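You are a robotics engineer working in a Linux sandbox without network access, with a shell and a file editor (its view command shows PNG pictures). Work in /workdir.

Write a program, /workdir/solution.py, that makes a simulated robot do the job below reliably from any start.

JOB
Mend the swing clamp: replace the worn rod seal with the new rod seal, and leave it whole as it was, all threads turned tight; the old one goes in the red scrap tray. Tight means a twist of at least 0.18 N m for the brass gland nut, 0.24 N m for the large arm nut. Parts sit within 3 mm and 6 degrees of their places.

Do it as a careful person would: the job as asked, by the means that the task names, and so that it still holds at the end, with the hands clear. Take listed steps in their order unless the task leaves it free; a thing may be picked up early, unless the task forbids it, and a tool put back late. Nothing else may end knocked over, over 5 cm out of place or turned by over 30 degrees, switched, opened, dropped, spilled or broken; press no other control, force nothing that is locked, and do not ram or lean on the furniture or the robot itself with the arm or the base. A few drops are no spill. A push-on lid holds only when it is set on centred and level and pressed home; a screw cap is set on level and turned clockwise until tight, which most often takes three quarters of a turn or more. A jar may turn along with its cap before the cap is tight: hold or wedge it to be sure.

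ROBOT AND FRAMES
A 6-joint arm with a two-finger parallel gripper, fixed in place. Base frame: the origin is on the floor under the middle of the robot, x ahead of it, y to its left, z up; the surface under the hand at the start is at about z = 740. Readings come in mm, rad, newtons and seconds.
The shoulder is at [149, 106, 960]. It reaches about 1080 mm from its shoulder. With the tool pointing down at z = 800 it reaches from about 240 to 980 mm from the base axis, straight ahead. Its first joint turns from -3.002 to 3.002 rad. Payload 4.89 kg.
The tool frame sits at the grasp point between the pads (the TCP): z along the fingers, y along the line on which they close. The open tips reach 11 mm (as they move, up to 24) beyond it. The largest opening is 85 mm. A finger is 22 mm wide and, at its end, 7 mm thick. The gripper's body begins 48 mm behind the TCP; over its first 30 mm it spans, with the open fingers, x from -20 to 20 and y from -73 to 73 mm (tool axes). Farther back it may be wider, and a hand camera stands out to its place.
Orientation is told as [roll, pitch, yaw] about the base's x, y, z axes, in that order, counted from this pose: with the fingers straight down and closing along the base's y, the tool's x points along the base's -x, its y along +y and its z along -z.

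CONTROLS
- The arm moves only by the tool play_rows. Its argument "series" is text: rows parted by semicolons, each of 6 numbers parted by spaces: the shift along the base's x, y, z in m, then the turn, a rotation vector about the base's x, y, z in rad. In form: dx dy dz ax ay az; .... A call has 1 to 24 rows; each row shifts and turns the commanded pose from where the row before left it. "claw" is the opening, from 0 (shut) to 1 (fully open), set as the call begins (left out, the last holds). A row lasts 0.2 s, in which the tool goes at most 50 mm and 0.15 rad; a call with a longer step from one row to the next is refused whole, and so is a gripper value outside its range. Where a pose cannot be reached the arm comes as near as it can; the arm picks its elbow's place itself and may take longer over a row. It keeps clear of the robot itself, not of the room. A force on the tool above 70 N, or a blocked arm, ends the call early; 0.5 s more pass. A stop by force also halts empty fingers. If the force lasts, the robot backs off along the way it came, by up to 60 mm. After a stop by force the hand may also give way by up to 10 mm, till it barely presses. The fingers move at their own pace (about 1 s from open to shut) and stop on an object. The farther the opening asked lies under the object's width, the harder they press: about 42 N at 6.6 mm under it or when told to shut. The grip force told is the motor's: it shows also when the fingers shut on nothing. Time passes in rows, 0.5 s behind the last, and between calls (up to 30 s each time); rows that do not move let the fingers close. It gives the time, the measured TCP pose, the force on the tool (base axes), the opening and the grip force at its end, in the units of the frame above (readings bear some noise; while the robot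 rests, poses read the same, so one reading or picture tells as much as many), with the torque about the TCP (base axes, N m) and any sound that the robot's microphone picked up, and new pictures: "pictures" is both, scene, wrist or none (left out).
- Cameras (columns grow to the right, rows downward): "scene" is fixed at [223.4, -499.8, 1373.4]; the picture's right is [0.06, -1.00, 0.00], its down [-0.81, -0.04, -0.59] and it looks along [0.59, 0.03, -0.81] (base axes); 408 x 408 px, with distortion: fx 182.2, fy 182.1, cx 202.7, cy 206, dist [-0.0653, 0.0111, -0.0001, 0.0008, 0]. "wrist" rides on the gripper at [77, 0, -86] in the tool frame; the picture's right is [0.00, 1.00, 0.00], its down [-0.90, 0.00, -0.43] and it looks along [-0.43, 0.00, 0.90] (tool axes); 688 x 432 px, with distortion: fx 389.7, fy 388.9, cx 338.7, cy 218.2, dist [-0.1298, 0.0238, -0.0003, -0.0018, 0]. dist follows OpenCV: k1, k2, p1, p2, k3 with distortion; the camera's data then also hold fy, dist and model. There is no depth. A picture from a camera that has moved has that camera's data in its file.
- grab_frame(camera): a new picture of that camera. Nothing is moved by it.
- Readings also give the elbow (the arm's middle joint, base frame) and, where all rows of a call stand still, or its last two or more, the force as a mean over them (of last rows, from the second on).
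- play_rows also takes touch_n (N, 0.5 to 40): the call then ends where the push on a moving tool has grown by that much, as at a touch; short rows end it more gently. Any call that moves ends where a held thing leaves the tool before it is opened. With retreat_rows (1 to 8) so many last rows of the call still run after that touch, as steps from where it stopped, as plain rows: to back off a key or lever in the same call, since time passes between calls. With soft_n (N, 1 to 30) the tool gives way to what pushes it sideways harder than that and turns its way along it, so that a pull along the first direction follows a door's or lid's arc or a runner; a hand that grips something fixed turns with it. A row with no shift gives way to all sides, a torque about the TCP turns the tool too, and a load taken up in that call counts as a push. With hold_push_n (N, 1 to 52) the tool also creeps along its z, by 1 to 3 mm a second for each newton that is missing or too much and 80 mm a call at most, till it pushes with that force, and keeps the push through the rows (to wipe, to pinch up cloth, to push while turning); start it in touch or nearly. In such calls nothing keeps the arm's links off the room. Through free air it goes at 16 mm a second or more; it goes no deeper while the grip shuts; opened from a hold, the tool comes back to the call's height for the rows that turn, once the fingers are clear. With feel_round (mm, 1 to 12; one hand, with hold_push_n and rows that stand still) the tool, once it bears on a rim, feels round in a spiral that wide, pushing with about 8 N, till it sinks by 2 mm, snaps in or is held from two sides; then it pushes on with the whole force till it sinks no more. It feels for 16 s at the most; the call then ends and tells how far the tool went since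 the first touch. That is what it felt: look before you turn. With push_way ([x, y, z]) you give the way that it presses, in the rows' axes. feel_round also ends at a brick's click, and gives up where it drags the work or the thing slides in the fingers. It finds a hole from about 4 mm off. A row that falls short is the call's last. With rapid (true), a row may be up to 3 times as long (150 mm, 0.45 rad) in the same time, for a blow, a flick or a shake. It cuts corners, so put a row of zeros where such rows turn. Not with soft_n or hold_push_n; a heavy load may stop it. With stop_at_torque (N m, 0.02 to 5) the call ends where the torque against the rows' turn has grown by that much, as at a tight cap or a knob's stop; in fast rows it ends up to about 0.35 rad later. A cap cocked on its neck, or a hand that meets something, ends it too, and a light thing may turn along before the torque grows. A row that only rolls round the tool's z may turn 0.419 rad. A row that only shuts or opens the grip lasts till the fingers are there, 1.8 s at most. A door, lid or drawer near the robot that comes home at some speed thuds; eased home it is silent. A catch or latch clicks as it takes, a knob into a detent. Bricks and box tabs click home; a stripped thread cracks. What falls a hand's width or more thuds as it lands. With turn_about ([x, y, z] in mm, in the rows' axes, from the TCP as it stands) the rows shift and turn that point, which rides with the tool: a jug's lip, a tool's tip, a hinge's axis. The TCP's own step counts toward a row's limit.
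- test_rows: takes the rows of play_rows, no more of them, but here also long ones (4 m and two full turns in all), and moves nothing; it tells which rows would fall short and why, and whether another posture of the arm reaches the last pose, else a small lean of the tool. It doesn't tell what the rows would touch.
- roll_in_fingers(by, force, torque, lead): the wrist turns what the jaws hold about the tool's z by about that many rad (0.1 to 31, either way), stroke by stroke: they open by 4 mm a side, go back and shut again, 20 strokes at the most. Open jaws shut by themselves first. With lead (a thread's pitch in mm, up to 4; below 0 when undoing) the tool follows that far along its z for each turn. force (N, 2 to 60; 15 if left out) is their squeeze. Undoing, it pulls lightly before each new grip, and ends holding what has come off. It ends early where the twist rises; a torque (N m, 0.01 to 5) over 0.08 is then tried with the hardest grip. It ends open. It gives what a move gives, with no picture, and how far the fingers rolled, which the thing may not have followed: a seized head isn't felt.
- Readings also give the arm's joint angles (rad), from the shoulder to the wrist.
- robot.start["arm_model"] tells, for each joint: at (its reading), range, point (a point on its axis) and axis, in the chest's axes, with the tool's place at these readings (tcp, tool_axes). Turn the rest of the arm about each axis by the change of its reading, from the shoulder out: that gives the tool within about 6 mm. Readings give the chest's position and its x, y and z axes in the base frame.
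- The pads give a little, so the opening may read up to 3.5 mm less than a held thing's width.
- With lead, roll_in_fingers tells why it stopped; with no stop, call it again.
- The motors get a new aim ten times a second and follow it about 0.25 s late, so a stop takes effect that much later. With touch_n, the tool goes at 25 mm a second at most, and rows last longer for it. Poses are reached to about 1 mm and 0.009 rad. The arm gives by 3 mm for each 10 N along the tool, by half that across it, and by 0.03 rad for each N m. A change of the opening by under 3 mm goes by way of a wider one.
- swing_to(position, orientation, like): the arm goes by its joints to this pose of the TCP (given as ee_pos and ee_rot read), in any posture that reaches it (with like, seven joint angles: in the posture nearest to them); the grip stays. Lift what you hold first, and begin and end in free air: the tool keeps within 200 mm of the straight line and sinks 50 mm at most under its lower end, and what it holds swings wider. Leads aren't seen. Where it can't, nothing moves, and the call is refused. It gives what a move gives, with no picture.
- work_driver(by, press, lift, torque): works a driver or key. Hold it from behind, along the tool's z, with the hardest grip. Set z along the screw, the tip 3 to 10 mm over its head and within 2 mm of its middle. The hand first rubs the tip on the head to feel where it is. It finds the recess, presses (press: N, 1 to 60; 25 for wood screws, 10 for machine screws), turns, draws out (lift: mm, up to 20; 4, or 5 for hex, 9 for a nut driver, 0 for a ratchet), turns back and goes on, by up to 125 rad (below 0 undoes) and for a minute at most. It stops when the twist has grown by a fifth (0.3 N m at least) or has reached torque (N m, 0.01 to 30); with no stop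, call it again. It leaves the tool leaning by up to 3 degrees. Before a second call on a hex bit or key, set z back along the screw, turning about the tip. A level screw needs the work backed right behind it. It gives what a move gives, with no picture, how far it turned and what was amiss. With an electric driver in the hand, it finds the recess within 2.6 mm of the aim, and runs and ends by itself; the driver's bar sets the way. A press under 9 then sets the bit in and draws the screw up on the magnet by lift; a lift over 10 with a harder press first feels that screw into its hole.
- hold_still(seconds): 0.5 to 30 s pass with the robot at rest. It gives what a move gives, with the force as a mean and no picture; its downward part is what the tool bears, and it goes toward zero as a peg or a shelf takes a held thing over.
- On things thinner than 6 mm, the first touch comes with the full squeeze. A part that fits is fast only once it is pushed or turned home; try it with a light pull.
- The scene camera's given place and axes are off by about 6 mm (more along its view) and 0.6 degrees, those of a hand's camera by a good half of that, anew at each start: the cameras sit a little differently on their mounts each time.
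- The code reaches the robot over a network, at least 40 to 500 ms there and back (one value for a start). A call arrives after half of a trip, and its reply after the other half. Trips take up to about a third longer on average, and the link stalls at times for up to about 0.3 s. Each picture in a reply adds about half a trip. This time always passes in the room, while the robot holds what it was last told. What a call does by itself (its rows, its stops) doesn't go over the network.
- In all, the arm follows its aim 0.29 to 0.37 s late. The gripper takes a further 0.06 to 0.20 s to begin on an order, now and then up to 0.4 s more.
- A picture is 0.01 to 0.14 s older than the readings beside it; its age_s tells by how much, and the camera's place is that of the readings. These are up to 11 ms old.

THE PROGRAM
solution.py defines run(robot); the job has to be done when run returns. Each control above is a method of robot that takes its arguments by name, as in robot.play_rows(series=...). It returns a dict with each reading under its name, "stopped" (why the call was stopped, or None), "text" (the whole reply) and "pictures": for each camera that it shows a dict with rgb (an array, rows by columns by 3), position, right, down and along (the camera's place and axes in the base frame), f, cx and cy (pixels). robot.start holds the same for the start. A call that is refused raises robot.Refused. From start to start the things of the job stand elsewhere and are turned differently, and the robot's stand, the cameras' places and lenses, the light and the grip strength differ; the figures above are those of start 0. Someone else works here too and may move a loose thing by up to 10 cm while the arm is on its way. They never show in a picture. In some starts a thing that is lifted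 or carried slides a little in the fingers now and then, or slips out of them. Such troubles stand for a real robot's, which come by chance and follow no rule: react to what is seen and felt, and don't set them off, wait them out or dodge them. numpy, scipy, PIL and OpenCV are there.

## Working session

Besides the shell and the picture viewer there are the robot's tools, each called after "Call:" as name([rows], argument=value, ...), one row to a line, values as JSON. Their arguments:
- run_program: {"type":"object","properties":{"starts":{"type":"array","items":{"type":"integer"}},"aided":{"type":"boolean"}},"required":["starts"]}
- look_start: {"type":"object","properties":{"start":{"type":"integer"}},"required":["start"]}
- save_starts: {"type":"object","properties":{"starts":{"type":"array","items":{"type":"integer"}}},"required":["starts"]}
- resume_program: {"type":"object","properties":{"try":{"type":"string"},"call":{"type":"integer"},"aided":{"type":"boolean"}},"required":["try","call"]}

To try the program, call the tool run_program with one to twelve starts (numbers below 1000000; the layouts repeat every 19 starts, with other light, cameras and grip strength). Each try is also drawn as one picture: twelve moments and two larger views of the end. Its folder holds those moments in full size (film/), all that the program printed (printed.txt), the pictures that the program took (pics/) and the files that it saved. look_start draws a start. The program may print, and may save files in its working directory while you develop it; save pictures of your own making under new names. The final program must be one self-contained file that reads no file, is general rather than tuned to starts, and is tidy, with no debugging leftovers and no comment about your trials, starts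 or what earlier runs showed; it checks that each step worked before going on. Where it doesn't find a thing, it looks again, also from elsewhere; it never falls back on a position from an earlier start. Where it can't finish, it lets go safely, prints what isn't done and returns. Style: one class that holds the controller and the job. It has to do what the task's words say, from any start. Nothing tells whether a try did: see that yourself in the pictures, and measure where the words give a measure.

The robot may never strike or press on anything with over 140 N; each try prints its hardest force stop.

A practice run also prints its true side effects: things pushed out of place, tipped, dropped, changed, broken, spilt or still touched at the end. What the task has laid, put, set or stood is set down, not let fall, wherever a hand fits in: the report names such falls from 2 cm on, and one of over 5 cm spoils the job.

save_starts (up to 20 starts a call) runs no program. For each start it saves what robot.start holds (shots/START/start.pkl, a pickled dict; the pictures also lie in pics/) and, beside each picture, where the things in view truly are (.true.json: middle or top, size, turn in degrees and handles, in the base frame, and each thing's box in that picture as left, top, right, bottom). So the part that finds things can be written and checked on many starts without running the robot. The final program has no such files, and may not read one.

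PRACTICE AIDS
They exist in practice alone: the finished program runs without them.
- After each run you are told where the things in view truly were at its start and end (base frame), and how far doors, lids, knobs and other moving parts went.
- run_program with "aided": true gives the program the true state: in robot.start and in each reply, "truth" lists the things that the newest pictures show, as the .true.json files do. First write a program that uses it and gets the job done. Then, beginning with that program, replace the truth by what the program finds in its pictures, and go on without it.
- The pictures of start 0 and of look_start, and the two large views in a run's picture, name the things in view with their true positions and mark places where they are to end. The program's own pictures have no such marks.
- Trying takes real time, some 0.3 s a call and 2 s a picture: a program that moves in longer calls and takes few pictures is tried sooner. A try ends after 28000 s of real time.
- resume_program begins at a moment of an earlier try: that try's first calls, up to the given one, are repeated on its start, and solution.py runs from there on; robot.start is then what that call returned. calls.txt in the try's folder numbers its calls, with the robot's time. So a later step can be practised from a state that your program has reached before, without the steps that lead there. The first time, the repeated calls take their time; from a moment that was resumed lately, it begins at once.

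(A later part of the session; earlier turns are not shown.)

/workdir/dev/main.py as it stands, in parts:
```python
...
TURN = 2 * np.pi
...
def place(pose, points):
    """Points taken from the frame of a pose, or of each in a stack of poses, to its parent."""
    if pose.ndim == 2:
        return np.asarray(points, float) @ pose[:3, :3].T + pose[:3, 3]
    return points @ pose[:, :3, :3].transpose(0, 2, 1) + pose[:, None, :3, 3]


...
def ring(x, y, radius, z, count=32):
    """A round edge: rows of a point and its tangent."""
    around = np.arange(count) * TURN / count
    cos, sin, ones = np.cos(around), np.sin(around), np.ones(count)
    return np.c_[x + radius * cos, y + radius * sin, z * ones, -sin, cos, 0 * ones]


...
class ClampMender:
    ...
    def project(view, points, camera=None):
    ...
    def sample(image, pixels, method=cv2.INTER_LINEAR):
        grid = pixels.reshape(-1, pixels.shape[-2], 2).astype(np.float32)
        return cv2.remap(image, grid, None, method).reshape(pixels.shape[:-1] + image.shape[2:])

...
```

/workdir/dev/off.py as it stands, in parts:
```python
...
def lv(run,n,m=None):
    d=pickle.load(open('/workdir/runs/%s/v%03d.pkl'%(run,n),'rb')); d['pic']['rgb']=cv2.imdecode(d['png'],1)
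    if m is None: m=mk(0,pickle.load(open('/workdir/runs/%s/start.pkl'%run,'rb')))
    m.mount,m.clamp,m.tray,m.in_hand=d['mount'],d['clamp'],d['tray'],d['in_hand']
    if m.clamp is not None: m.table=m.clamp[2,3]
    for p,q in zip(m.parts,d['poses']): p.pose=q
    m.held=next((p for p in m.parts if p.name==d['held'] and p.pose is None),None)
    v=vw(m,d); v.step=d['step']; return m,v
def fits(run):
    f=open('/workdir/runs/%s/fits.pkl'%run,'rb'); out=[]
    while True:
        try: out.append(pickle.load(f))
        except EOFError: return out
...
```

View /workdir/pics/m.png

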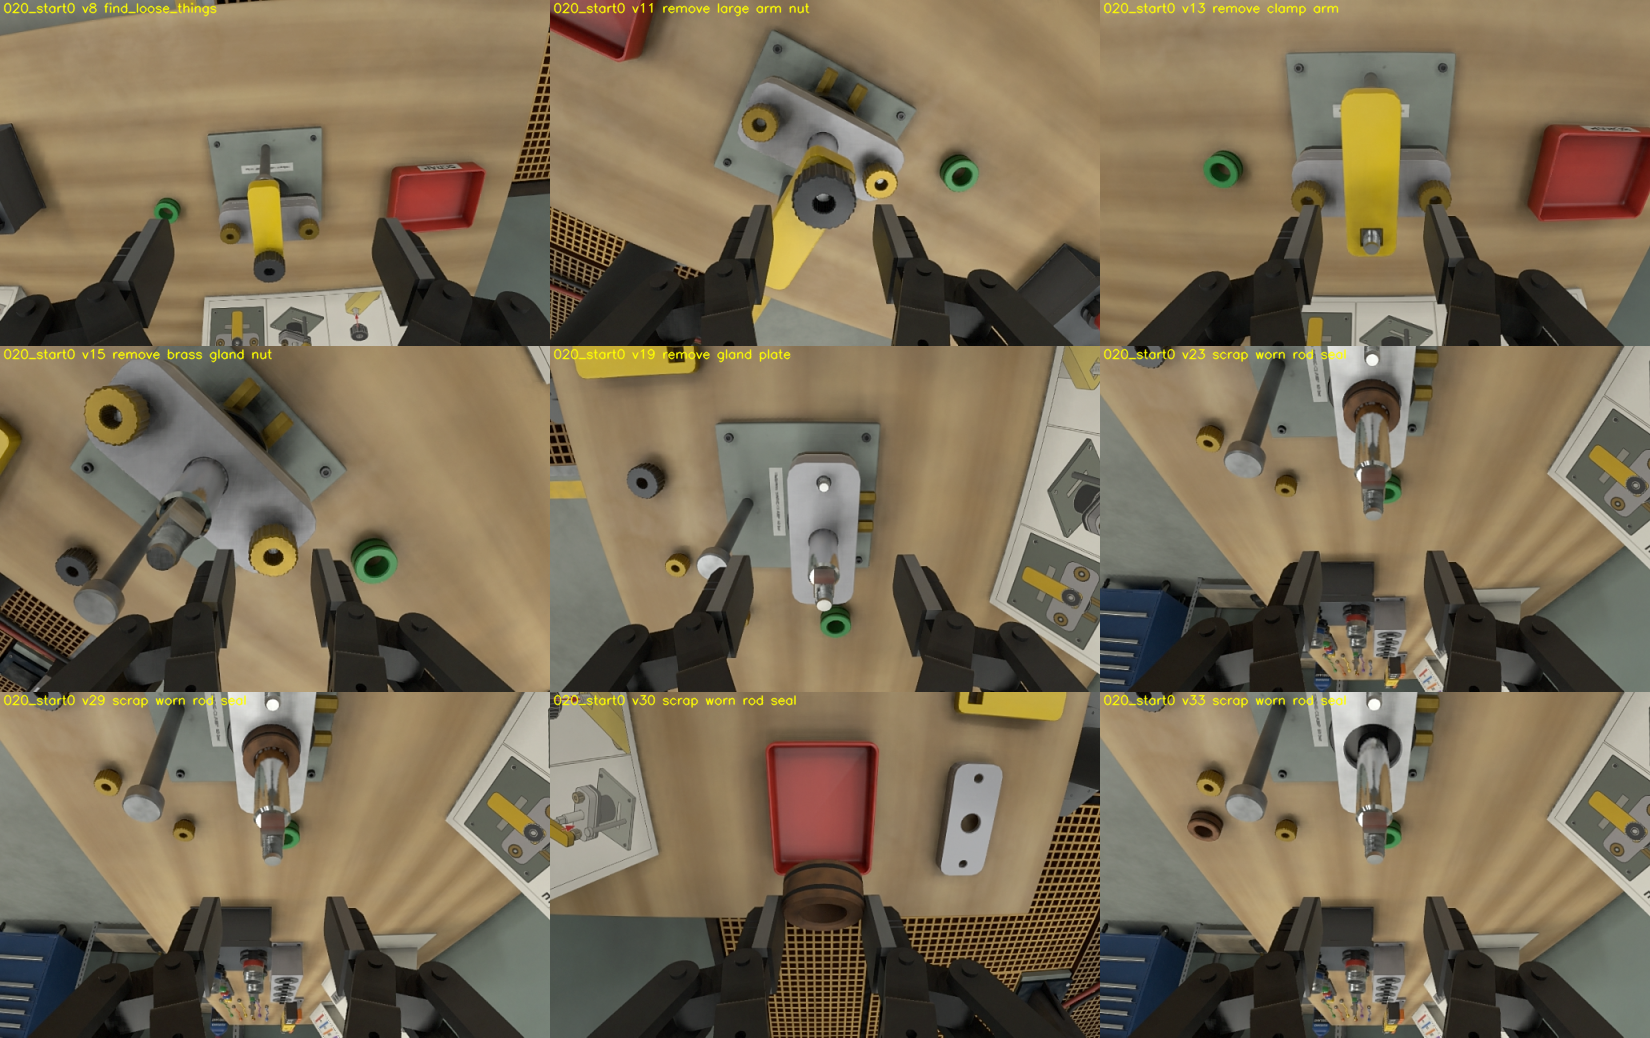

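View /workdir/pics/m2.png

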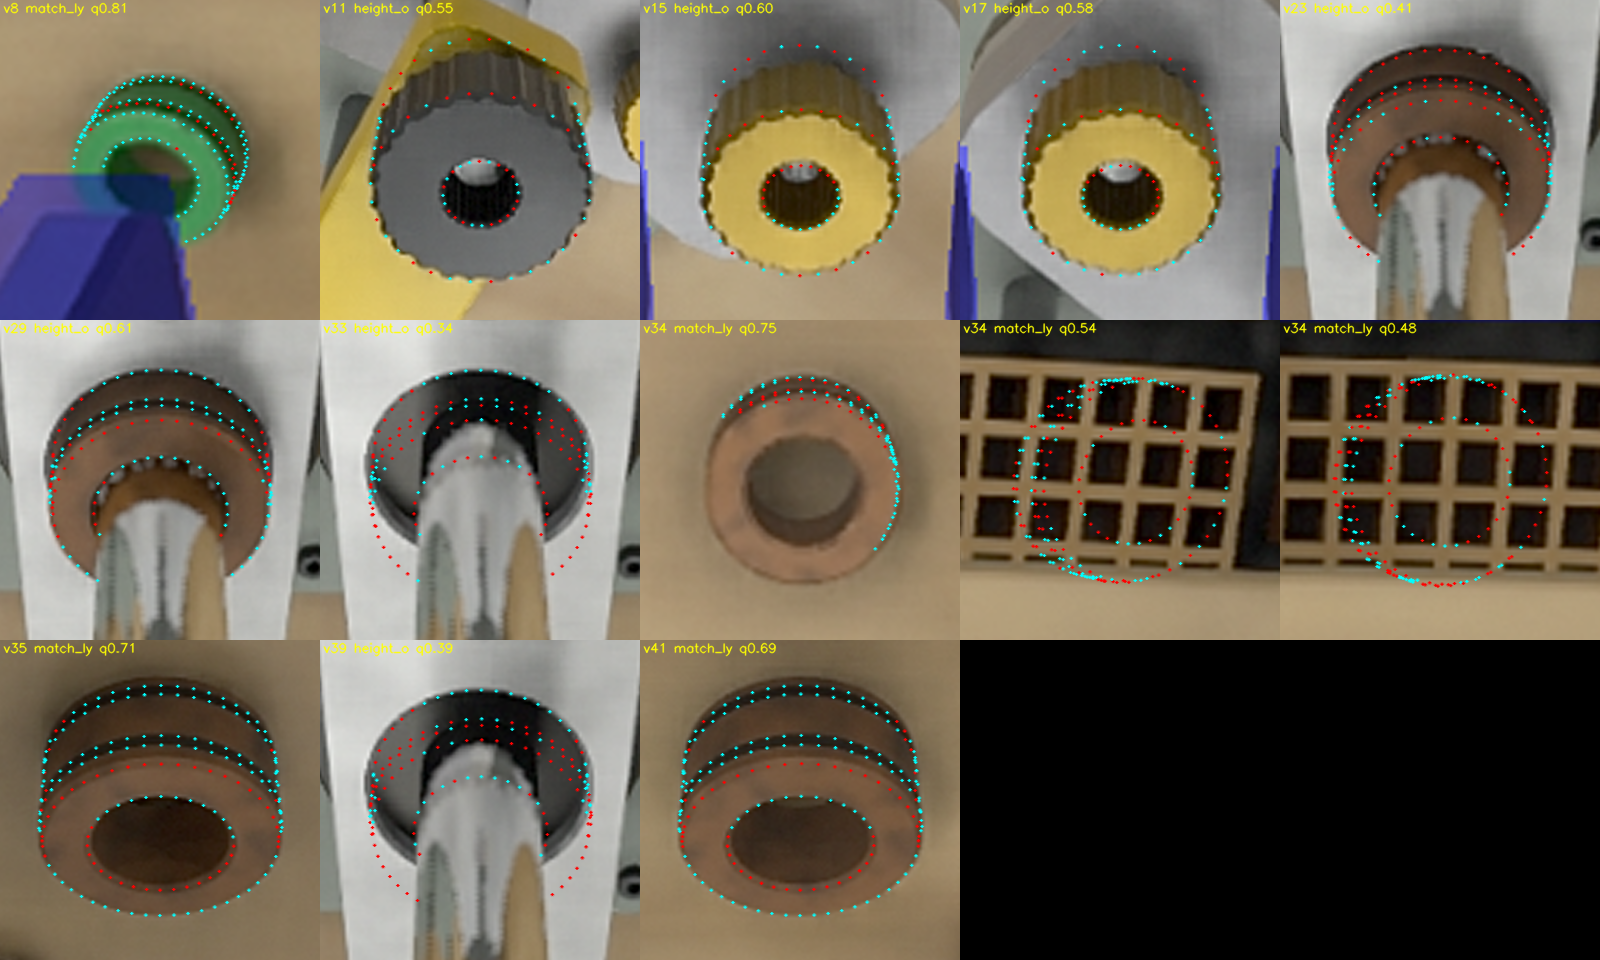

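```bash
cd /workdir/dev; cat > rz.py <<'EOF'
from off import *
import main
# contrast map over (r,z) for a ring, split in near / far / side
def rzmap(m,v,pose,form,rs,zs,others=()):
    eye=place(inv(pose),v.camera[:3,3]); a0=np.arctan2(eye[1],eye[0]); out=np.zeros((3,len(zs),len(rs)))
    ar=np.arange(96)*TURN/96; c=np.cos(ar-a0); groups=[c>.6,abs(c)<.45,c<-.6]
    for i,z in enumerate(zs):
        for j,r in enumerate(rs):
            e=ring(0,0,r,z,96); P=place(pose,e[:,:3]); px=m.project(v,P); al=m.project(v,place(pose,e[:,:3]+.1*e[:,3:]))-px
            n=al[:,::-1]*[-1,1]/norm(al,axis=1,keepdims=True)
            d=m.sample(v.shade,px+.5*n,cv2.INTER_CUBIC)-m.sample(v.shade,px-.5*n,cv2.INTER_CUBIC); ok=m.sample(v.clear,px)>.9
            for g in range(3):
                k=groups[g]&ok
                if k.any(): out[g,i,j]=norm(d[k].mean(0))
    return out
def pic(o,rs,zs,t):
    ims=[]
    for g in range(3):
        im=cv2.applyColorMap((255*np.sqrt(o[g]/max(o[g].max(),1e-6))).astype(np.uint8)[::-1],cv2.COLORMAP_INFERNO); im=cv2.resize(im,None,fx=3,fy=3,interpolation=cv2.INTER_NEAREST)
        ims.append(im)
    return ims
if __name__=='__main__':
    F=fits('020_start0')
    def prof(n,name,rs,zs,idx=0):
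        f=[x for x in F if x[0]==n and x[2]==name][idx]; m,v=lv('020_start0',n); pose=f[3]
        o=rzmap(m,v,pose,None,rs,zs); eye=place(inv(pose),v.camera[:3,3]); el=np.arctan2(eye[2]-18,np.hypot(*eye[:2]))
        print('v',n,name,'elev %.0f dist %.0f'%(np.degrees(el),norm(eye)), pose[:3,3])
        for g,nm in enumerate(('near','side','far')):
            p=o[g,0]; pk=[(round(rs[j],2),round(float(p[j]),3)) for j in range(1,len(rs)-1) if p[j]>=p[j-1] and p[j]>=p[j+1] and p[j]>.008]
            print('   ',nm,pk)
    for n in (35,41,29,34,8): prof(n,'SEAL',np.arange(8,38,.05),[18])
    for n in (15,17): prof(n,'GLAND_NUT',np.arange(2,24,.05),[18])
    prof(11,'ARM_NUT',np.arange(2,30,.05),[20])
EOF
python3 rz.py | sed 's/np.float64//g'
```

```text
v 35 SEAL elev 39 dist 172 [ 600.22 -355.7   739.36]
    near [((10.35), 0.038), ((11.45), 0.26), ((17.35), 0.04), ((19.25), 0.075), ((21.25), 0.047), ((23.2), 0.047), ((23.35), 0.047), ((29.9), 0.012), ((31.85), 0.032), ((33.25), 0.031), ((34.65), 0.01), ((35.05), 0.01), ((35.3), 0.01)]
    side [((8.3), 0.009), ((10.0), 0.074), ((11.2), 0.063), ((17.75), 0.058), ((18.9), 0.017)]
    far [((8.6), 0.095), ((10.9), 0.07), ((16.6), 0.108)]
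v 41 SEAL elev 40 dist 172 [729.12 -87.87 739.37]
    near [((9.4), 0.018), ((9.55), 0.018), ((11.5), 0.153), ((17.25), 0.015), ((19.2), 0.077), ((20.5), 0.028), ((21.25), 0.054), ((23.15), 0.055), ((29.8), 0.011), ((29.9), 0.011), ((31.6), 0.037), ((32.5), 0.022), ((33.2), 0.031)]
    side [((9.85), 0.062), ((11.25), 0.07), ((17.7), 0.084)]
    far [((8.6), 0.1), ((10.95), 0.044), ((16.65), 0.09)]
v 29 SEAL elev 53 dist 217 [ 789.6  -220.12  800.08]
    near [((8.6), 0.04), ((9.7), 0.071), ((10.7), 0.012), ((11.45), 0.086), ((14.3), 0.008), ((16.7), 0.01), ((18.7), 0.092), ((19.7), 0.075), ((19.8), 0.074), ((21.15), 0.064), ((22.25), 0.028), ((22.35), 0.027), ((22.5), 0.024), ((22.9), 0.033), ((23.0), 0.034), ((23.15), 0.033), ((23.6), 0.044), ((23.7), 0.044), ((23.85), 0.043), ((23.95), 0.044), ((24.85), 0.064), ((25.0), 0.064), ((25.95), 0.118), ((28.1), 0.024), ((29.3), 0.011), ((33.1), 0.009), ((34.05), 0.021), ((35.1), 0.02), ((36.25), 0.008), ((36.35), 0.008), ((37.65), 0.009), ((37.75), 0.009)]
    side [((8.85), 0.023), ((10.0), 0.058), ((11.35), 0.129), ((13.4), 0.013), ((16.1), 0.009), ((17.7), 0.205), ((24.0), 0.092), ((24.1), 0.091), ((26.6), 0.012), ((28.75), 0.023), ((28.9), 0.023), ((29.9), 0.015), ((30.05), 0.016), ((33.65), 0.022), ((36.35), 0.008), ((36.5), 0.009), ((36.65), 0.008)]
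    far [((9.35), 0.011), ((9.45), 0.011), ((9.9), 0.008), ((10.05), 0.008), ((10.25), 0.008), ((17.05), 0.067), ((17.15), 0.067), ((20.05), 0.009), ((22.0), 0.008), ((22.1), 0.009), ((22.25), 0.01), ((22.35), 0.009), ((22.5), 0.01), ((22.6), 0.01), ((22.75), 0.009), ((22.9), 0.009), ((23.1), 0.009)]
v 34 SEAL elev 74 dist 307 [ 600.15 -356.99  739.26]
    near [((11.05), 0.117), ((18.25), 0.143), ((19.8), 0.06), ((21.3), 0.12), ((24.5), 0.015), ((24.6), 0.015), ((25.0), 0.015)]
    side [((10.75), 0.096), ((16.4), 0.021), ((17.15), 0.019), ((17.35), 0.019), ((18.8), 0.018), ((22.85), 0.025), ((23.05), 0.025)]
    far [((8.35), 0.018), ((10.0), 0.164), ((16.3), 0.037), ((17.75), 0.071), ((22.4), 0.011), ((22.55), 0.011), ((23.4), 0.012), ((23.8), 0.011)]
v 8 SEAL elev 53 dist 489 [ 805.24 -371.84  739.27]
    near [((10.3), 0.19), ((10.5), 0.19), ((15.55), 0.022), ((15.7), 0.023), ((18.5), 0.25), ((18.65), 0.249), ((21.1), 0.126), ((23.3), 0.013), ((27.9), 0.147), ((28.0), 0.147), ((28.1), 0.147), ((31.4), 0.025), ((31.55), 0.025), ((31.75), 0.025), ((31.9), 0.025), ((32.15), 0.025), ((32.35), 0.025), ((32.75), 0.024), ((34.9), 0.017), ((35.15), 0.017), ((35.75), 0.016), ((36.55), 0.015), ((36.65), 0.015), ((36.8), 0.015), ((36.9), 0.015), ((37.1), 0.015)]
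    side [((10.2), 0.226), ((10.35), 0.226), ((17.35), 0.07), ((17.8), 0.072), ((17.95), 0.072), ((18.1), 0.071), ((21.6), 0.014), ((21.9), 0.014), ((22.05), 0.014), ((22.2), 0.014), ((22.3), 0.014), ((22.4), 0.014), ((22.5), 0.014), ((23.35), 0.013), ((23.85), 0.012), ((24.05), 0.012), ((24.45), 0.012), ((24.55), 0.012), ((24.65), 0.012), ((24.8), 0.012), ((24.95), 0.012), ((25.1), 0.011), ((25.25), 0.011), ((26.5), 0.009), ((27.7), 0.008), ((28.3), 0.009), ((28.4), 0.009), ((28.55), 0.009), ((28.7), 0.009), ((28.95), 0.009), ((29.15), 0.009), ((29.25), 0.009), ((29.65), 0.009), ((29.75), 0.009), ((29.85), 0.009), ((29.95), 0.009), ((30.05), 0.009), ((30.25), 0.009), ((30.4), 0.009)]
    far [((16.5), 0.071), ((17.25), 0.077), ((17.9), 0.084), ((18.0), 0.084), ((18.15), 0.082), ((18.3), 0.083), ((20.95), 0.011), ((33.55), 0.008), ((33.65), 0.008), ((34.2), 0.009)]
v 15 GLAND_NUT elev 57 dist 163 [ 789.75 -266.14  823.94]
    near [((2.5), 0.165), ((5.0), 0.257), ((10.95), 0.228), ((11.8), 0.064), ((13.3), 0.012), ((13.95), 0.022), ((14.05), 0.022), ((15.2), 0.027), ((17.6), 0.02), ((18.65), 0.015), ((18.9), 0.015), ((19.7), 0.015), ((20.25), 0.012), ((20.35), 0.012), ((20.95), 0.012), ((21.95), 0.008)]
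    side [((2.6), 0.021), ((4.75), 0.403), ((9.95), 0.022), ((10.75), 0.277), ((11.6), 0.27), ((18.0), 0.032), ((18.15), 0.01), ((18.6), 0.012), ((19.05), 0.031), ((19.6), 0.015), ((20.0), 0.017)]
    far [((2.7), 0.027), ((4.5), 0.429), ((5.55), 0.025), ((10.3), 0.091), ((11.1), 0.075)]
v 17 GLAND_NUT elev 58 dist 163 [ 789.76 -174.36  823.32]
    near [((2.25), 0.263), ((3.7), 0.039), ((3.85), 0.039), ((5.05), 0.183), ((8.2), 0.009), ((9.95), 0.016), ((11.0), 0.226), ((11.85), 0.054), ((13.7), 0.019), ((13.8), 0.02), ((14.4), 0.014), ((14.55), 0.015), ((15.15), 0.023), ((15.25), 0.023), ((16.05), 0.015), ((16.15), 0.015), ((16.55), 0.018), ((18.0), 0.027), ((20.65), 0.012), ((22.45), 0.011), ((22.8), 0.01), ((23.75), 0.009)]
    side [((2.5), 0.027), ((3.2), 0.043), ((4.85), 0.347), ((9.95), 0.02), ((10.75), 0.223), ((11.65), 0.225), ((15.4), 0.016), ((15.5), 0.016), ((15.7), 0.015), ((16.8), 0.009), ((17.7), 0.033), ((17.85), 0.018), ((18.7), 0.017), ((19.25), 0.046), ((19.9), 0.038), ((20.7), 0.029), ((22.0), 0.013)]
    far [((4.55), 0.37), ((11.1), 0.118), ((14.55), 0.066), ((15.9), 0.011), ((16.05), 0.011), ((16.2), 0.011), ((17.1), 0.008)]
v 11 ARM_NUT elev 59 dist 170 [ 789.78 -220.25  882.22]
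    near [((4.85), 0.035), ((5.6), 0.055), ((6.25), 0.026), ((14.6), 0.083), ((16.15), 0.017), ((18.7), 0.037), ((19.7), 0.022), ((21.35), 0.025), ((22.15), 0.044), ((22.95), 0.024), ((23.1), 0.025), ((23.2), 0.024), ((23.55), 0.026), ((23.65), 0.026), ((23.75), 0.026), ((24.7), 0.009), ((24.8), 0.009), ((25.9), 0.021), ((26.15), 0.02), ((26.35), 0.02), ((26.45), 0.02), ((26.6), 0.019), ((27.85), 0.008), ((28.25), 0.009)]
    side [((2.4), 0.029), ((3.0), 0.064), ((3.45), 0.015), ((3.95), 0.029), ((5.65), 0.222), ((14.55), 0.086), ((15.7), 0.195), ((20.15), 0.027), ((21.25), 0.043), ((22.1), 0.061), ((26.05), 0.06), ((26.4), 0.083), ((27.85), 0.032), ((28.1), 0.028)]
    far [((2.35), 0.021), ((3.1), 0.013), ((5.75), 0.234), ((15.1), 0.143)]
```

```bash
cd /workdir; sed -n 1,110p runs/020_start0/moves.txt | cut -c1-210; cat runs/020_start0/printed.txt | tail -20
```

```text
     4 10 85 {} aim [ 749.67 -227.83 1118.18] [0. 0. 0.] err [-0.57  1.03 -0.78  0.    0.    0.  ] F [-0.08, 0.21, 0.14] M [-0.01, 0.0, 0.0] w 85.1  
     6 3 None {} aim [ 749.67 -227.83 1118.18] [0. 0. 0.] err [ 0.63 -0.57  0.62  0.    0.    0.  ] F [0.26, -0.33, 0.0] M [-0.01, 0.01, 0.0] w 85.1  
     7 3 None {} aim [ 749.67 -227.83 1118.18] [0. 0. 0.] err [ 0.53 -0.47 -0.28 -2.    0.    0.  ] F [0.23, -0.1, 0.15] M [-0.04, 0.0, -0.02] w 85.1  
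     8 1 None {'pictures': 'wrist'} aim [ 749.67 -227.83 1118.18] [0. 0. 0.] err [ 0.53 -0.47 -0.18 -2.    0.    0.  ] F [-0.09, 0.17, -0.15] M [0.02, 0.0, 0.01] w 85.1  
    13 10 85 {} aim [ 690.36 -220.55  942.  ] [ 0.   -0.55  0.  ] err [ 1.34  0.85  0.    0.   -2.   -1.09] F [-0.22, 0.14, 0.18] M [-0.02, 0.0, -0.03] w 85.1  
    14 3 None {} aim [ 690.36 -220.55  942.  ] [ 0.   -0.55  0.  ] err [-0.76 -0.15  0.1   0.    0.   -1.09] F [-0.23, -0.1, 0.34] M [0.01, 0.01, 0.01] w 85.1  
    16 1 None {'pictures': 'wrist'} aim [ 690.36 -220.55  942.  ] [ 0.   -0.55  0.  ] err [-0.76 -0.15  0.1   0.    0.   -1.09] F [0.06, -0.04, 0.07] M [0.01, -0.02, -0.01] w 85.1  
    20 13 85 {} aim [ 754.41 -182.86  956.66] [ 0.  -0.3 -1.2] err [-1.01 -1.44  0.14 -0.    0.   -2.09] F [-0.18, 0.25, -0.05] M [-0.01, 0.01, 0.01] w 85.1  
    21 3 None {} aim [ 754.41 -182.86  956.66] [ 0.  -0.3 -1.2] err [-0.21 -0.54  0.04 -0.    0.   -0.09] F [-0.23, -0.03, 0.15] M [0.0, 0.02, 0.01] w 85.1  
    22 1 None {'pictures': 'wrist'} aim [ 754.41 -182.86  956.66] [ 0.  -0.3 -1.2] err [-0.21 -0.54  0.04 -0.    0.   -0.09] F [-0.03, -0.16, -0.13] M [0.0, 0.03, -0.01] w 85.1  
    26 12 85 {} aim [ 763.53 -226.99  961.51] [ 0.   0.  -2.3] err [-0.13  0.49 -0.31  0.26 -4.23  6.9 ] F [-0.09, 0.15, -0.11] M [-0.02, -0.04, 0.02] w 85.1  
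    28 3 None {} aim [ 763.53 -226.99  961.51] [ 0.   0.  -2.3] err [-0.13 -0.81 -0.01  0.51  3.57 -1.1 ] F [-0.04, 0.19, 0.37] M [0.01, -0.01, 0.02] w 85.1  
    29 1 None {'pictures': 'wrist'} aim [ 763.53 -226.99  961.51] [ 0.   0.  -2.3] err [-0.13 -0.81 -0.01  0.51  3.57 -1.1 ] F [-0.04, 0.25, 0.12] M [0.0, 0.0, -0.03] w 85.1  
    34 19 85 {} aim [ 777.3  -220.46  961.51] [0. 0. 0.] err [-0.4   0.36  0.79 -2.   -4.   -4.1 ] F [-0.18, 0.1, -0.1] M [0.01, 0.01, -0.01] w 85.1  
    35 1 None {'pictures': 'wrist'} aim [ 777.3  -220.46  961.51] [0. 0. 0.] err [-0.4   0.26  0.79 -2.   -4.   -4.1 ] F [0.06, -0.11, 0.23] M [0.01, -0.01, 0.02] w 85.1  
    40 13 85 {} aim [ 734.39 -274.28  948.82] [ 0.   -0.45  1.  ] err [-0.29 -0.42 -0.42  2.39 -3.68 -6.97] F [0.09, 0.1, -0.05] M [-0.04, -0.01, 0.0] w 85.1  
    41 3 None {} aim [ 734.39 -274.28  948.82] [ 0.   -0.45  1.  ] err [-0.39  0.88 -0.32  2.55  5.85  4.95] F [-0.33, 0.2, 0.03] M [0.01, -0.02, -0.02] w 85.1  
    43 3 None {} aim [ 734.39 -274.28  948.82] [ 0.   -0.45  1.  ] err [-0.49 -0.12  0.88 -5.93 -3.69 -4.13] F [-0.23, -0.2, -0.06] M [0.02, 0.04, 0.0] w 85.1  
    44 3 None {} aim [ 734.39 -274.28  948.82] [ 0.   -0.45  1.  ] err [ 0.71 -0.62 -0.52  2.41 -3.67  5.03] F [0.03, -0.19, -0.17] M [0.01, 0.01, -0.01] w 85.1  
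    45 1 None {'pictures': 'wrist'} aim [ 734.39 -274.28  948.82] [ 0.   -0.45  1.  ] err [ 0.71 -0.62 -0.52  2.41 -3.67  5.03] F [0.03, 0.03, -0.08] M [-0.02, 0.02, 0.0] w 85.1  
    49 11 85 {} aim [ 766.88 -212.55  961.51] [0.  0.  1.8] err [ 0.12 -0.25 -0.81  1.95  0.45 -2.09] F [0.16, -0.2, 0.51] M [0.0, 0.03, -0.01] w 85.1  
    50 1 None {'pictures': 'wrist'} aim [ 766.88 -212.55  961.51] [0.  0.  1.8] err [ 0.12 -0.25 -0.81  1.95  0.45 -2.09] F [0.06, 0.11, 0.21] M [0.02, 0.0, -0.03] w 85.1  
    55 16 85 {} aim [ 649.88 -208.29 1041.  ] [ 0.    0.   -0.07] err [ 0.22 -0.51  0.1   1.71 -4.13  5.27] F [-0.32, 0.05, 0.02] M [-0.03, 0.03, 0.01] w 85.1  
    56 1 None {'pictures': 'wrist'} aim [ 649.88 -208.29 1041.  ] [ 0.    0.   -0.07] err [ 0.22 -0.51  0.1   1.79 -3.13  7.27] F [0.01, 0.14, 0.02] M [0.0, -0.01, 0.01] w 85.1  
    61 14 85 {} aim [ 754.67  -36.8  1041.  ] [ 0.    0.   -1.64] err [ 0.13 -0.1   0.7  -5.13 -1.63  0.07] F [-0.15, 0.33, -0.03] M [-0.03, 0.0, 0.01] w 85.1  
    62 1 None {'pictures': 'wrist'} aim [ 754.67  -36.8  1041.  ] [ 0.    0.   -1.64] err [ 0.13 -0.1   0.6  -5.13 -1.63  0.07] F [0.0, -0.25, 0.1] M [-0.01, -0.02, 0.0] w 85.1  
    70 25 85 {} aim [ 725.03 -396.25 1041.  ] [0.  0.  1.5] err [-0.63  1.25  0.    2.14  1.85  3.47] F [-0.11, -0.08, 0.01] M [0.02, 0.0, -0.01] w 85.1  
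    71 3 None {} aim [ 725.03 -396.25 1041.  ] [0.  0.  1.5] err [-0.53  0.05 -0.2   2.14  1.85  3.47] F [-0.02, -0.38, 0.32] M [-0.04, 0.0, 0.0] w 85.1  
    72 1 None {'pictures': 'wrist'} aim [ 725.03 -396.25 1041.  ] [0.  0.  1.5] err [-0.53  0.05 -0.2   2.14  1.85  3.47] F [0.09, -0.17, 0.24] M [0.01, -0.01, -0.02] w 85.1  
    81 32 45 {} aim [ 789.72 -220.19  939.27] [ 0.    0.   -2.66] err [ 1.68 -0.01 -0.37  1.77  0.93  1.19] F [0.03, 0.16, -0.07] M [-0.01, 0.01, 0.01] w 45.1  
    83 3 None {} aim [ 789.72 -220.19  939.27] [ 0.    0.   -2.66] err [-0.42 -0.01  0.33  1.77  0.93  1.19] F [0.01, 0.18, 0.03] M [0.0, -0.02, 0.03] w 45.1  
    84 1 None {'pictures': 'wrist'} aim [ 789.72 -220.19  939.27] [ 0.    0.   -2.66] err [-0.32  0.09  0.33  1.77  0.94  3.19] F [0.08, -0.02, -0.03] M [0.0, -0.02, 0.0] w 45.1  
    87 8 None {'touch_n': 4.0} aim [ 789.72 -220.19  909.27] [ 0.    0.   -2.66] err [-0.52  0.29 -0.77  0.83  2.7   3.19] F [-1.5, 0.9, 0.5] M [0.01, -0.03, -0.01] w 45.1  
    89 1 0 {} aim [ 789.72 -220.19  909.27] [ 0.    0.   -2.66] err [-0.22 -0.21 -0.37  0.    0.    0.19] F [0.94, -1.3, 0.38] M [-0.01, -0.02, -0.05] w 30.3  
    94 20 0 {} aim [ 789.72 -220.19  914.4 ] [0.   0.   2.06] err [-0.12  0.19 -4.4   0.83  2.7   3.81] F [5.11, -1.76, -7.35] M [0.14, -0.1, -0.04] w 29.6  
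    98 16 45 {} aim [ 789.72 -220.19  910.4 ] [ 0.    0.   -2.66] err [-0.42  0.39 -0.5   1.77  0.93 -1.81] F [-0.3, 0.2, 0.1] M [0.01, 0.0, -0.03] w 45.4  
   103 20 0 {} aim [ 789.72 -220.19  915.52] [0.   0.   2.06] err [ 0.28  0.09 -4.22  1.77  0.93 -0.19] F [0.91, -0.62, -9.39] M [-0.03, 0.0, -0.04] w 29.7  
   107 16 45 {} aim [ 789.72 -220.19  911.52] [ 0.    0.   -2.66] err [-0.82  0.19 -0.02 -1.77 -0.93 -3.81] F [-0.3, 0.2, -0.9] M [0.01, -0.04, 0.04] w 45.5  
   113 20 0 {} aim [ 789.72 -220.19  916.65] [0.   0.   2.06] err [ 0.28  0.19 -4.45  0.38  3.59 -4.19] F [-0.34, -0.68, -9.06] M [-0.02, -0.04, 0.02] w 29.6  
   117 16 45 {} aim [ 789.72 -220.19  912.65] [ 0.    0.   -2.66] err [-0.02  0.19  0.05  1.77  0.93 -0.81] F [0.1, 0.0, 0.4] M [0.0, -0.03, -0.03] w 45.5  
   122 20 0 {} aim [ 789.72 -220.19  917.77] [0.   0.   2.06] err [ 0.08 -0.41 -3.87  0.    0.    5.81] F [5.51, -1.22, -7.5] M [-0.06, -0.02, -0.05] w 29.7  
   127 16 45 {} aim [ 789.72 -220.19  913.77] [ 0.    0.   -2.66] err [ 0.18  0.39 -0.27 -0.94  1.77  2.19] F [-0.7, 0.7, 0.2] M [0.02, 0.01, -0.01] w 44.6  
   132 20 0 {} aim [ 789.72 -220.19  918.9 ] [0.   0.   2.06] err [ 0.18 -0.11 -4.   -0.47  0.88  3.81] F [5.41, -3.7, -7.55] M [-0.04, -0.08, 0.01] w 29.6  
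   136 16 45 {} aim [ 789.72 -220.19  914.9 ] [ 0.    0.   -2.66] err [-0.52 -0.01 -0.1  -0.89 -0.46 -3.81] F [-0.8, 0.8, 0.0] M [-0.03, 0.0, 0.0] w 45.0  
   142 20 0 {} aim [ 789.72 -220.19  920.02] [0.   0.   2.06] err [-0.02  0.39 -4.02 -0.93  1.77 -5.19] F [0.59, -1.05, -9.32] M [-0.02, -0.06, 0.0] w 29.7  
   146 16 45 {} aim [ 789.72 -220.19  916.02] [ 0.    0.   -2.66] err [-0.52  0.29 -0.52 -4.94  0.78  3.2 ] F [-1.2, 0.4, 0.8] M [0.01, -0.01, -0.03] w 44.5  
   151 20 0 {} aim [ 789.72 -220.19  921.15] [0.   0.   2.06] err [-0.12  0.39 -4.25 -0.11  4.47  6.81] F [5.05, -1.9, -6.09] M [-0.06, -0.06, 0.0] w 29.4  
   156 16 45 {} aim [ 789.72 -220.19  917.15] [ 0.    0.   -2.66] err [-0.52 -0.01  0.45 -1.3  -1.82 -1.81] F [-0.3, -0.4, 0.0] M [0.0, 0.04, -0.01] w 44.8  
   161 20 0 {} aim [ 789.72 -220.19  922.27] [0.   0.   2.06] err [ 0.18  0.29  0.43 -0.93  1.77 -2.19] F [0.14, -0.21, -0.8] M [-0.01, -0.03, 0.0] w 29.5  
   163 4 None {'touch_n': 6} aim [ 789.72 -220.19  930.27] [0.   0.   2.06] err [-0.12  0.19  0.13 -1.86  3.54 -2.19] F [-0.9, -0.1, -1.5] M [0.03, 0.0, -0.02] w 29.5  
   164 2 None {'touch_n': 15} aim [ 789.72 -220.19  939.27] [0.   0.   2.06] err [-0.22  0.09  0.03 -2.7   0.84 -2.2 ] F [-0.5, 0.1, -0.5] M [0.01, 0.03, 0.0] w 29.5  
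   169 17 None {} aim [ 621.72 -196.19  941.27] [-0.  0.  0.] err [-0.62  0.59  0.03 -2.   -0.01  7.  ] F [-0.25, 0.17, -0.53] M [-0.04, 0.0, 0.02] w 29.5  
   171 3 None {} aim [ 621.72 -196.19  941.27] [-0.  0.  0.] err [ 0.38 -0.21 -0.67 -2.    0.   -2.  ] F [0.08, -0.23, -0.69] M [-0.02, -0.03, 0.03] w 29.5  
   172 1 None {'pictures': 'wrist'} aim [ 621.72 -196.19  941.27] [-0.  0.  0.] err [ 0.28 -0.21 -0.67 -2.    0.   -2.  ] F [-0.29, -0.32, -0.72] M [-0.03, -0.01, -0.01] w 29.5  
   175 8 None {} aim [ 621.72 -196.19  801.27] [-0.  0.  0.] err [ 0.58 -0.71  0.43 -2.    0.   -2.  ] F [0.31, -0.38, -1.26] M [-0.01, -0.02, -0.01] w 29.5  
   177 3 None {} aim [ 621.72 -196.19  801.27] [-0.  0.  0.] err [-0.62  0.19 -0.07  7.   -0.01 -2.  ] F [0.05, 0.05, -1.09] M [0.03, -0.01, -0.01] w 29.5  
   178 3 None {} aim [ 621.72 -196.19  801.27] [-0.  0.  0.] err [ 0.18  0.49 -0.47 -2.    0.   -2.  ] F [0.26, 0.31, -0.64] M [0.02, 0.01, 0.0] w 29.5  
   182 16 None {'touch_n': 3.0} aim [ 621.72 -196.19  767.1 ] [-0.  0.  0.] err [ 0.68  0.29  0.   -2.    0.   -2.  ] F [0.2, -0.8, -0.6] M [-0.02, 0.0, 0.01] w 29.5 stopped in row 14: the force on the tool cha
   183 1 45 {} aim [ 621.72 -196.19  767.1 ] [-0.  0.  0.] err [ 0.68  0.29  0.   -2.    0.   -2.  ] F [-0.11, -0.17, -0.17] M [-0.01, 0.0, 0.0] w 44.6  
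   186 6 None {'touch_n': 15} aim [ 621.72 -196.19  797.1 ] [-0.  0.  0.] err [ 0.18  0.19 -0.7  -2.    0.   -2.  ] F [-0.6, 0.7, -0.2] M [0.01, 0.02, -0.02] w 44.6  
   188 4 46 {} aim [ 621.72 -196.19  941.27] [-0.  0.  0.] err [ 0.08  0.39 -0.67 -4.   -4.   -2.01] F [-0.6, -0.2, -0.4] M [-0.02, 0.02, 0.01] w 46.3  
   190 8 46 {} aim [ 754.72 -220.29  939.27] [0. 0. 0.] err [-0.12  0.69  0.13 -2.   -2.   -4.84] F [0.53, 0.23, 0.29] M [-0.02, 0.03, -0.01] w 46.3  
   192 1 None {'pictures': 'wrist'} aim [ 754.72 -220.29  939.27] [0. 0. 0.] err [-0.12  0.59  0.13 -2.   -2.   -4.84] F [-0.08, -0.33, -0.25] M [0.0, 0.0, 0.0] w 46.3  
   195 12 None {'touch_n': 4.0} aim [ 754.72 -220.29  891.52] [0. 0. 0.] err [ 0.38  0.39 -0.82 -2.   -2.   -4.84] F [0.1, 0.0, 0.4] M [-0.04, 0.0, 0.04] w 46.3  
   197 1 0 {} aim [ 754.72 -220.29  891.52] [0. 0. 0.] err [ 0.38  0.19 -0.82 -4.   -2.   -4.84] F [0.08, -0.04, 0.17] M [0.01, 0.03, 0.02] w 30.2  
   200 10 None {'touch_n': 15} aim [ 754.72 -220.29  939.27] [0. 0. 0.] err [ 0.38  0.39 -0.27 -2.   -4.   -4.84] F [0.4, 0.1, -2.9] M [0.02, -0.03, 0.03] w 30.2  
   203 10 None {} aim [637.6  -87.84 941.27] [-0.    0.09 -0.01] err [ 0.3   0.24 -1.57  1.71 -1.    2.97] F [-0.39, 0.4, -3.37] M [-0.03, 0.02, 0.02] w 30.2  
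   205 3 None {} aim [637.6  -87.84 941.27] [-0.    0.09 -0.01] err [ 0.4   0.14  0.43  1.7  -1.01 -6.03] F [0.34, -0.17, -3.38] M [-0.01, -0.05, 0.0] w 30.2  
   206 1 None {'pictures': 'wrist'} aim [637.6  -87.84 941.27] [-0.    0.09 -0.01] err [ 0.4   0.14  0.43  1.7  -1.01 -6.03] F [-0.01, 0.14, -3.53] M [0.01, 0.0, 0.01] w 30.2  
   209 8 None {} aim [637.6  -87.84 802.75] [-0.    0.09 -0.01] err [-0.3   0.14  0.65  1.69 -2.01 -6.02] F [0.29, -0.07, -3.81] M [0.01, 0.0, -0.01] w 30.2  
   213 16 None {'touch_n': 3.0} aim [637.6  -87.84 768.2 ] [-0.    0.09 -0.01] err [ 0.4   0.44  0.    1.7  -1.01 -6.03] F [0.3, -0.1, -2.8] M [0.01, -0.03, 0.02] w 30.2 stopped in row 14: the force on the tool
   214 1 46 {} aim [637.6  -87.84 768.2 ] [-0.    0.09 -0.01] err [ 0.4   0.44  0.    1.7  -1.01 -6.03] F [-0.3, 0.22, -0.5] M [0.03, -0.03, 0.02] w 46.6  
   217 6 None {'touch_n': 15} aim [637.6  -87.84 798.2 ] [-0.    0.09 -0.01] err [ 0.3   0.64 -0.3   1.7  -1.01 -6.03] F [-1.1, -0.4, -0.3] M [-0.06, -0.04, 0.03] w 46.6  
   219 4 34 {} aim [637.6  -87.84 941.27] [-0.    0.09 -0.01] err [ 1.    0.64  1.43 -0.28  1.01 -5.85] F [-0.4, -0.3, 0.0] M [0.01, -0.01, 0.02] w 34.5  
   224 18 34 {} aim [ 789.85 -266.19  941.27] [ 0.    0.   -2.35] err [ 1.45  0.79  0.03  4.95 -0.71 -7.64] F [0.5, -0.6, 0.1] M [0.03, -0.01, -0.01] w 34.5  
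   226 5 34 {} aim [ 789.85 -266.19  873.27] [ 0.    0.   -2.35] err [ 1.05  0.39 -0.27  4.24 -0.   -6.64] F [0.24, 0.27, -0.37] M [0.06, 0.0, -0.04] w 34.5  
   227 3 None {} aim [ 789.85 -266.19  873.27] [ 0.    0.   -2.35] err [-0.05  0.39 -0.17 -4.95  0.69  2.36] F [0.09, -0.23, -0.54] M [0.03, 0.0, 0.0] w 34.5  
   228 1 None {'pictures': 'wrist'} aim [ 789.85 -266.19  873.27] [ 0.    0.   -2.35] err [-0.05  0.39 -0.27 -4.95  0.69  2.36] F [0.29, -0.12, 0.17] M [-0.03, 0.02, 0.04] w 34.5  
   231 6 None {'touch_n': 4.0} aim [ 789.85 -266.19  850.94] [ 0.    0.   -2.35] err [ 0.25  0.29  0.06 -4.95  0.69  2.36] F [0.4, -0.5, 0.1] M [0.01, -0.03, 0.02] w 34.5  
   232 1 0 {} aim [ 789.85 -266.19  850.94] [ 0.    0.   -2.35] err [ 0.35  0.19  0.26 -3.53 -0.72  2.36] F [0.5, -0.17, 0.14] M [-0.01, -0.02, 0.0] w 23.9  
   236 12 0 {} aim [ 789.85 -266.19  855.25] [ 0.    0.   -0.78] err [-0.15  0.09 -3.75  2.14 -4.94  0.57] F [0.03, -0.9, -10.06] M [-0.01, 0.01, 0.04] w 23.9  
   238 8 34 {} aim [ 789.85 -266.19  851.25] [ 0.    0.   -2.35] err [ 0.35  0.29  0.65 -5.66 -0.01 -1.63] F [0.4, 0.1, 0.5] M [0.01, 0.0, -0.01] w 33.4  
   242 12 0 {} aim [ 789.85 -266.19  855.56] [ 0.    0.   -0.78] err [-0.45  0.39 -3.06  0.02 -5.66  2.57] F [-0.22, -1.08, -9.6] M [0.02, -0.04, 0.03] w 24.4  
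   245 8 34 {} aim [ 789.85 -266.19  851.56] [ 0.    0.   -2.35] err [ 0.15  0.89  0.64 -4.24 -0.01  0.36] F [0.6, -0.6, -0.6] M [0.02, 0.01, 0.01] w 33.8  
   246 3 None {} aim [ 789.85 -266.19  851.56] [ 0.    0.   -2.35] err [ 0.05 -0.21  0.64  4.24  1.44  4.36] F [0.15, 0.33, -0.08] M [-0.03, 0.01, 0.03] w 33.8  
   250 12 0 {} aim [ 789.85 -266.19  855.87] [ 0.    0.   -0.78] err [-0.05 -0.11 -3.27  0.7   3.54  0.57] F [0.9, 2.41, -5.81] M [-0.01, -0.03, -0.02] w 24.1  
   253 8 34 {} aim [ 789.85 -266.19  851.87] [ 0.    0.   -2.35] err [ 0.15 -0.61  0.33  6.36  0.71 -4.63] F [0.4, 0.4, -0.1] M [-0.02, 0.0, 0.0] w 33.6  
   254 3 None {} aim [ 789.85 -266.19  851.87] [ 0.    0.   -2.35] err [ 0.05  0.29  0.33 -2.83 -0.02  8.36] F [-0.22, -0.23, 0.02] M [-0.02, -0.03, -0.02] w 33.6  
   256 3 None {} aim [ 789.85 -266.19  851.87] [ 0.    0.   -2.35] err [ 0.15 -0.71 -0.87 -2.83 -0.01 -0.64] F [0.13, 0.06, 0.25] M [-0.01, -0.01, 0.01] w 33.6  
   257 3 None {} aim [ 789.85 -266.19  851.87] [ 0.    0.   -2.35] err [-0.75  0.29  0.33 -2.83 -0.01 -0.64] F [-0.18, -0.12, 0.01] M [0.01, 0.01, 0.01] w 33.6  
   261 12 0 {} aim [ 789.85 -266.19  856.19] [ 0.    0.   -0.78] err [ 0.25 -0.41 -3.59 -0.   -2.83 -6.44] F [5.36, -4.17, -8.56] M [0.05, -0.31, 0.0] w 24.0  
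   264 8 34 {} aim [ 789.85 -266.19  852.19] [ 0.    0.   -2.35] err [-0.55  0.49  0.11  4.24  1.41 -6.64] F [0.3, 1.0, -0.8] M [0.01, -0.01, 0.0] w 33.6  
   265 3 None {} aim [ 789.85 -266.19  852.19] [ 0.    0.   -2.35] err [ 0.55 -0.51  0.21 -7.08  1.38  4.37] F [-0.29, -0.2, 0.08] M [-0.01, 0.03, -0.02] w 33.6  
   267 3 None {} aim [ 789.85 -266.19  852.19] [ 0.    0.   -2.35] err [-0.65  0.59  0.21  4.24  1.44  4.36] F [-0.06, 0.2, 0.09] M [-0.01, -0.03, 0.03] w 33.6  
   271 12 0 {} aim [ 789.85 -266.19  856.5 ] [ 0.    0.   -0.78] err [-0.05 -0.31 -3.4   3.53  2.13  0.56] F [5.57, -3.83, -6.95] M [0.01, -0.3, -0.04] w 23.7  
   273 8 34 {} aim [ 789.85 -266.19  852.5 ] [ 0.    0.   -2.35] err [-0.65  0.69  0.    2.12 -2.12 -4.64] F [0.8, -0.2, 0.2] M [0.02, -0.03, -0.01] w 33.8  
   277 12 0 {} aim [ 789.85 -266.19  856.81] [ 0.    0.   -0.78] err [ 0.05 -0.11 -3.91  3.53  0.72  0.56] F [5.75, -1.84, -5.61] M [-0.05, -0.07, -0.01] w 24.0  
   280 8 34 {} aim [ 789.85 -266.19  852.81] [ 0.    0.   -2.35] err [-0.45  0.09  0.59  2.13 -3.53 -0.64] F [0.9, 0.2, 0.1] M [-0.01, 0.02, -0.02] w 33.4  
   284 12 0 {} aim [ 789.85 -266.19  857.12] [ 0.    0.   -0.78] err [ 0.15 -0.31 -3.22  4.24  1.42 -4.44] F [5.95, -4.43, -7.96] M [0.04, -0.27, -0.06] w 24.1  
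   286 8 34 {} aim [ 789.85 -266.19  853.12] [ 0.    0.   -2.35] err [-0.05  0.29  0.18  3.54 -0.7  -1.64] F [0.1, 0.2, -0.1] M [-0.02, -0.01, 0.03] w 33.5  
   290 12 0 {} aim [ 789.85 -266.19  857.44] [ 0.    0.   -0.78] err [-0.05 -0.01 -3.74  1.41  1.42  0.56] F [6.85, -4.24, -9.53] M [-0.12, -0.08, 0.01] w 24.1  
   293 8 34 {} aim [ 789.85 -266.19  853.44] [ 0.    0.   -2.35] err [-0.55  0.49  0.96  2.13 -7.77 -2.66] F [0.2, 0.2, 0.3] M [-0.02, -0.02, 0.02] w 33.9  
   294 3 None {} aim [ 789.85 -266.19  853.44] [ 0.    0.   -2.35] err [-0.55 -0.41 -0.44  2.83  0.01  0.36] F [0.13, 0.05, 0.02] M [0.03, -0.01, 0.01] w 33.9  
   298 12 0 {} aim [ 789.85 -266.19  857.75] [ 0.    0.   -0.78] err [ 0.45 -0.71 -4.15  0.    0.    9.56] F [5.76, -1.2, -7.63] M [-0.05, -0.09, -0.04] w 24.2  
   300 8 34 {} aim [ 789.85 -266.19  853.75] [ 0.    0.   -2.35] err [-0.35 -0.41 -0.15  2.12  2.13 -0.64] F [0.1, -0.1, 0.2] M [-0.01, -0.01, 0.02] w 33.8  
   304 12 0 {} aim [ 789.85 -266.19  858.06] [ 0.    0.   -0.78] err [ 0.55 -0.21 -3.86 -1.42  1.41  4.56] F [1.25, -0.37, -9.39] M [-0.01, -0.01, 0.05] w 24.0  
   307 8 34 {} aim [ 789.85 -266.19  854.06] [ 0.    0.   -2.35] err [ 0.05 -0.61  0.04  0.7   3.54  0.36] F [-0.7, -0.6, 0.5] M [-0.03, 0.02, -0.01] w 33.5  
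   311 12 0 {} aim [ 789.85 -266.19  858.37] [ 0.    0.   -0.78] err [ 0.55 -0.21 -4.07 -5.66  1.38  5.55] F [5.84, -3.08, -8.08] M [-0.07, -0.04, -0.03] w 24.1  
   313 8 34 {} aim [ 789.85 -266.19  854.37] [ 0.    0.   -2.35] err [-0.45  0.19 -0.17  1.38  8.49  2.34] F [0.5, -0.6, 0.0] M [0.0, -0.01, -0.03] w 33.6  
   315 3 None {} aim [ 789.85 -266.19  854.37] [ 0.    0.   -2.35] err [ 0.25 -0.41 -0.07  2.12 -2.12 -2.64] F [-0.12, -0.36, -0.28] M [0.02, -0.01, 0.02] w 33.6  
Setback: the fingers did not close on the worn rod seal.
Setback: the scrap tray is no longer where it was seen.
Setback: the worn rod seal slipped out of the fingers.
Setback: the scrap tray is no longer where it was seen.
Setback: the scrap tray is no longer where it was seen.
Stopped, as 5 attempts failed. Not done: put the worn rod seal in the scrap tray; fit the new rod seal; fit the gland plate; fit the brass gland nut; fit the brass gland nut; fit the clamp arm; fit the large arm nut; see that the worn rod seal is still in the tray.
```

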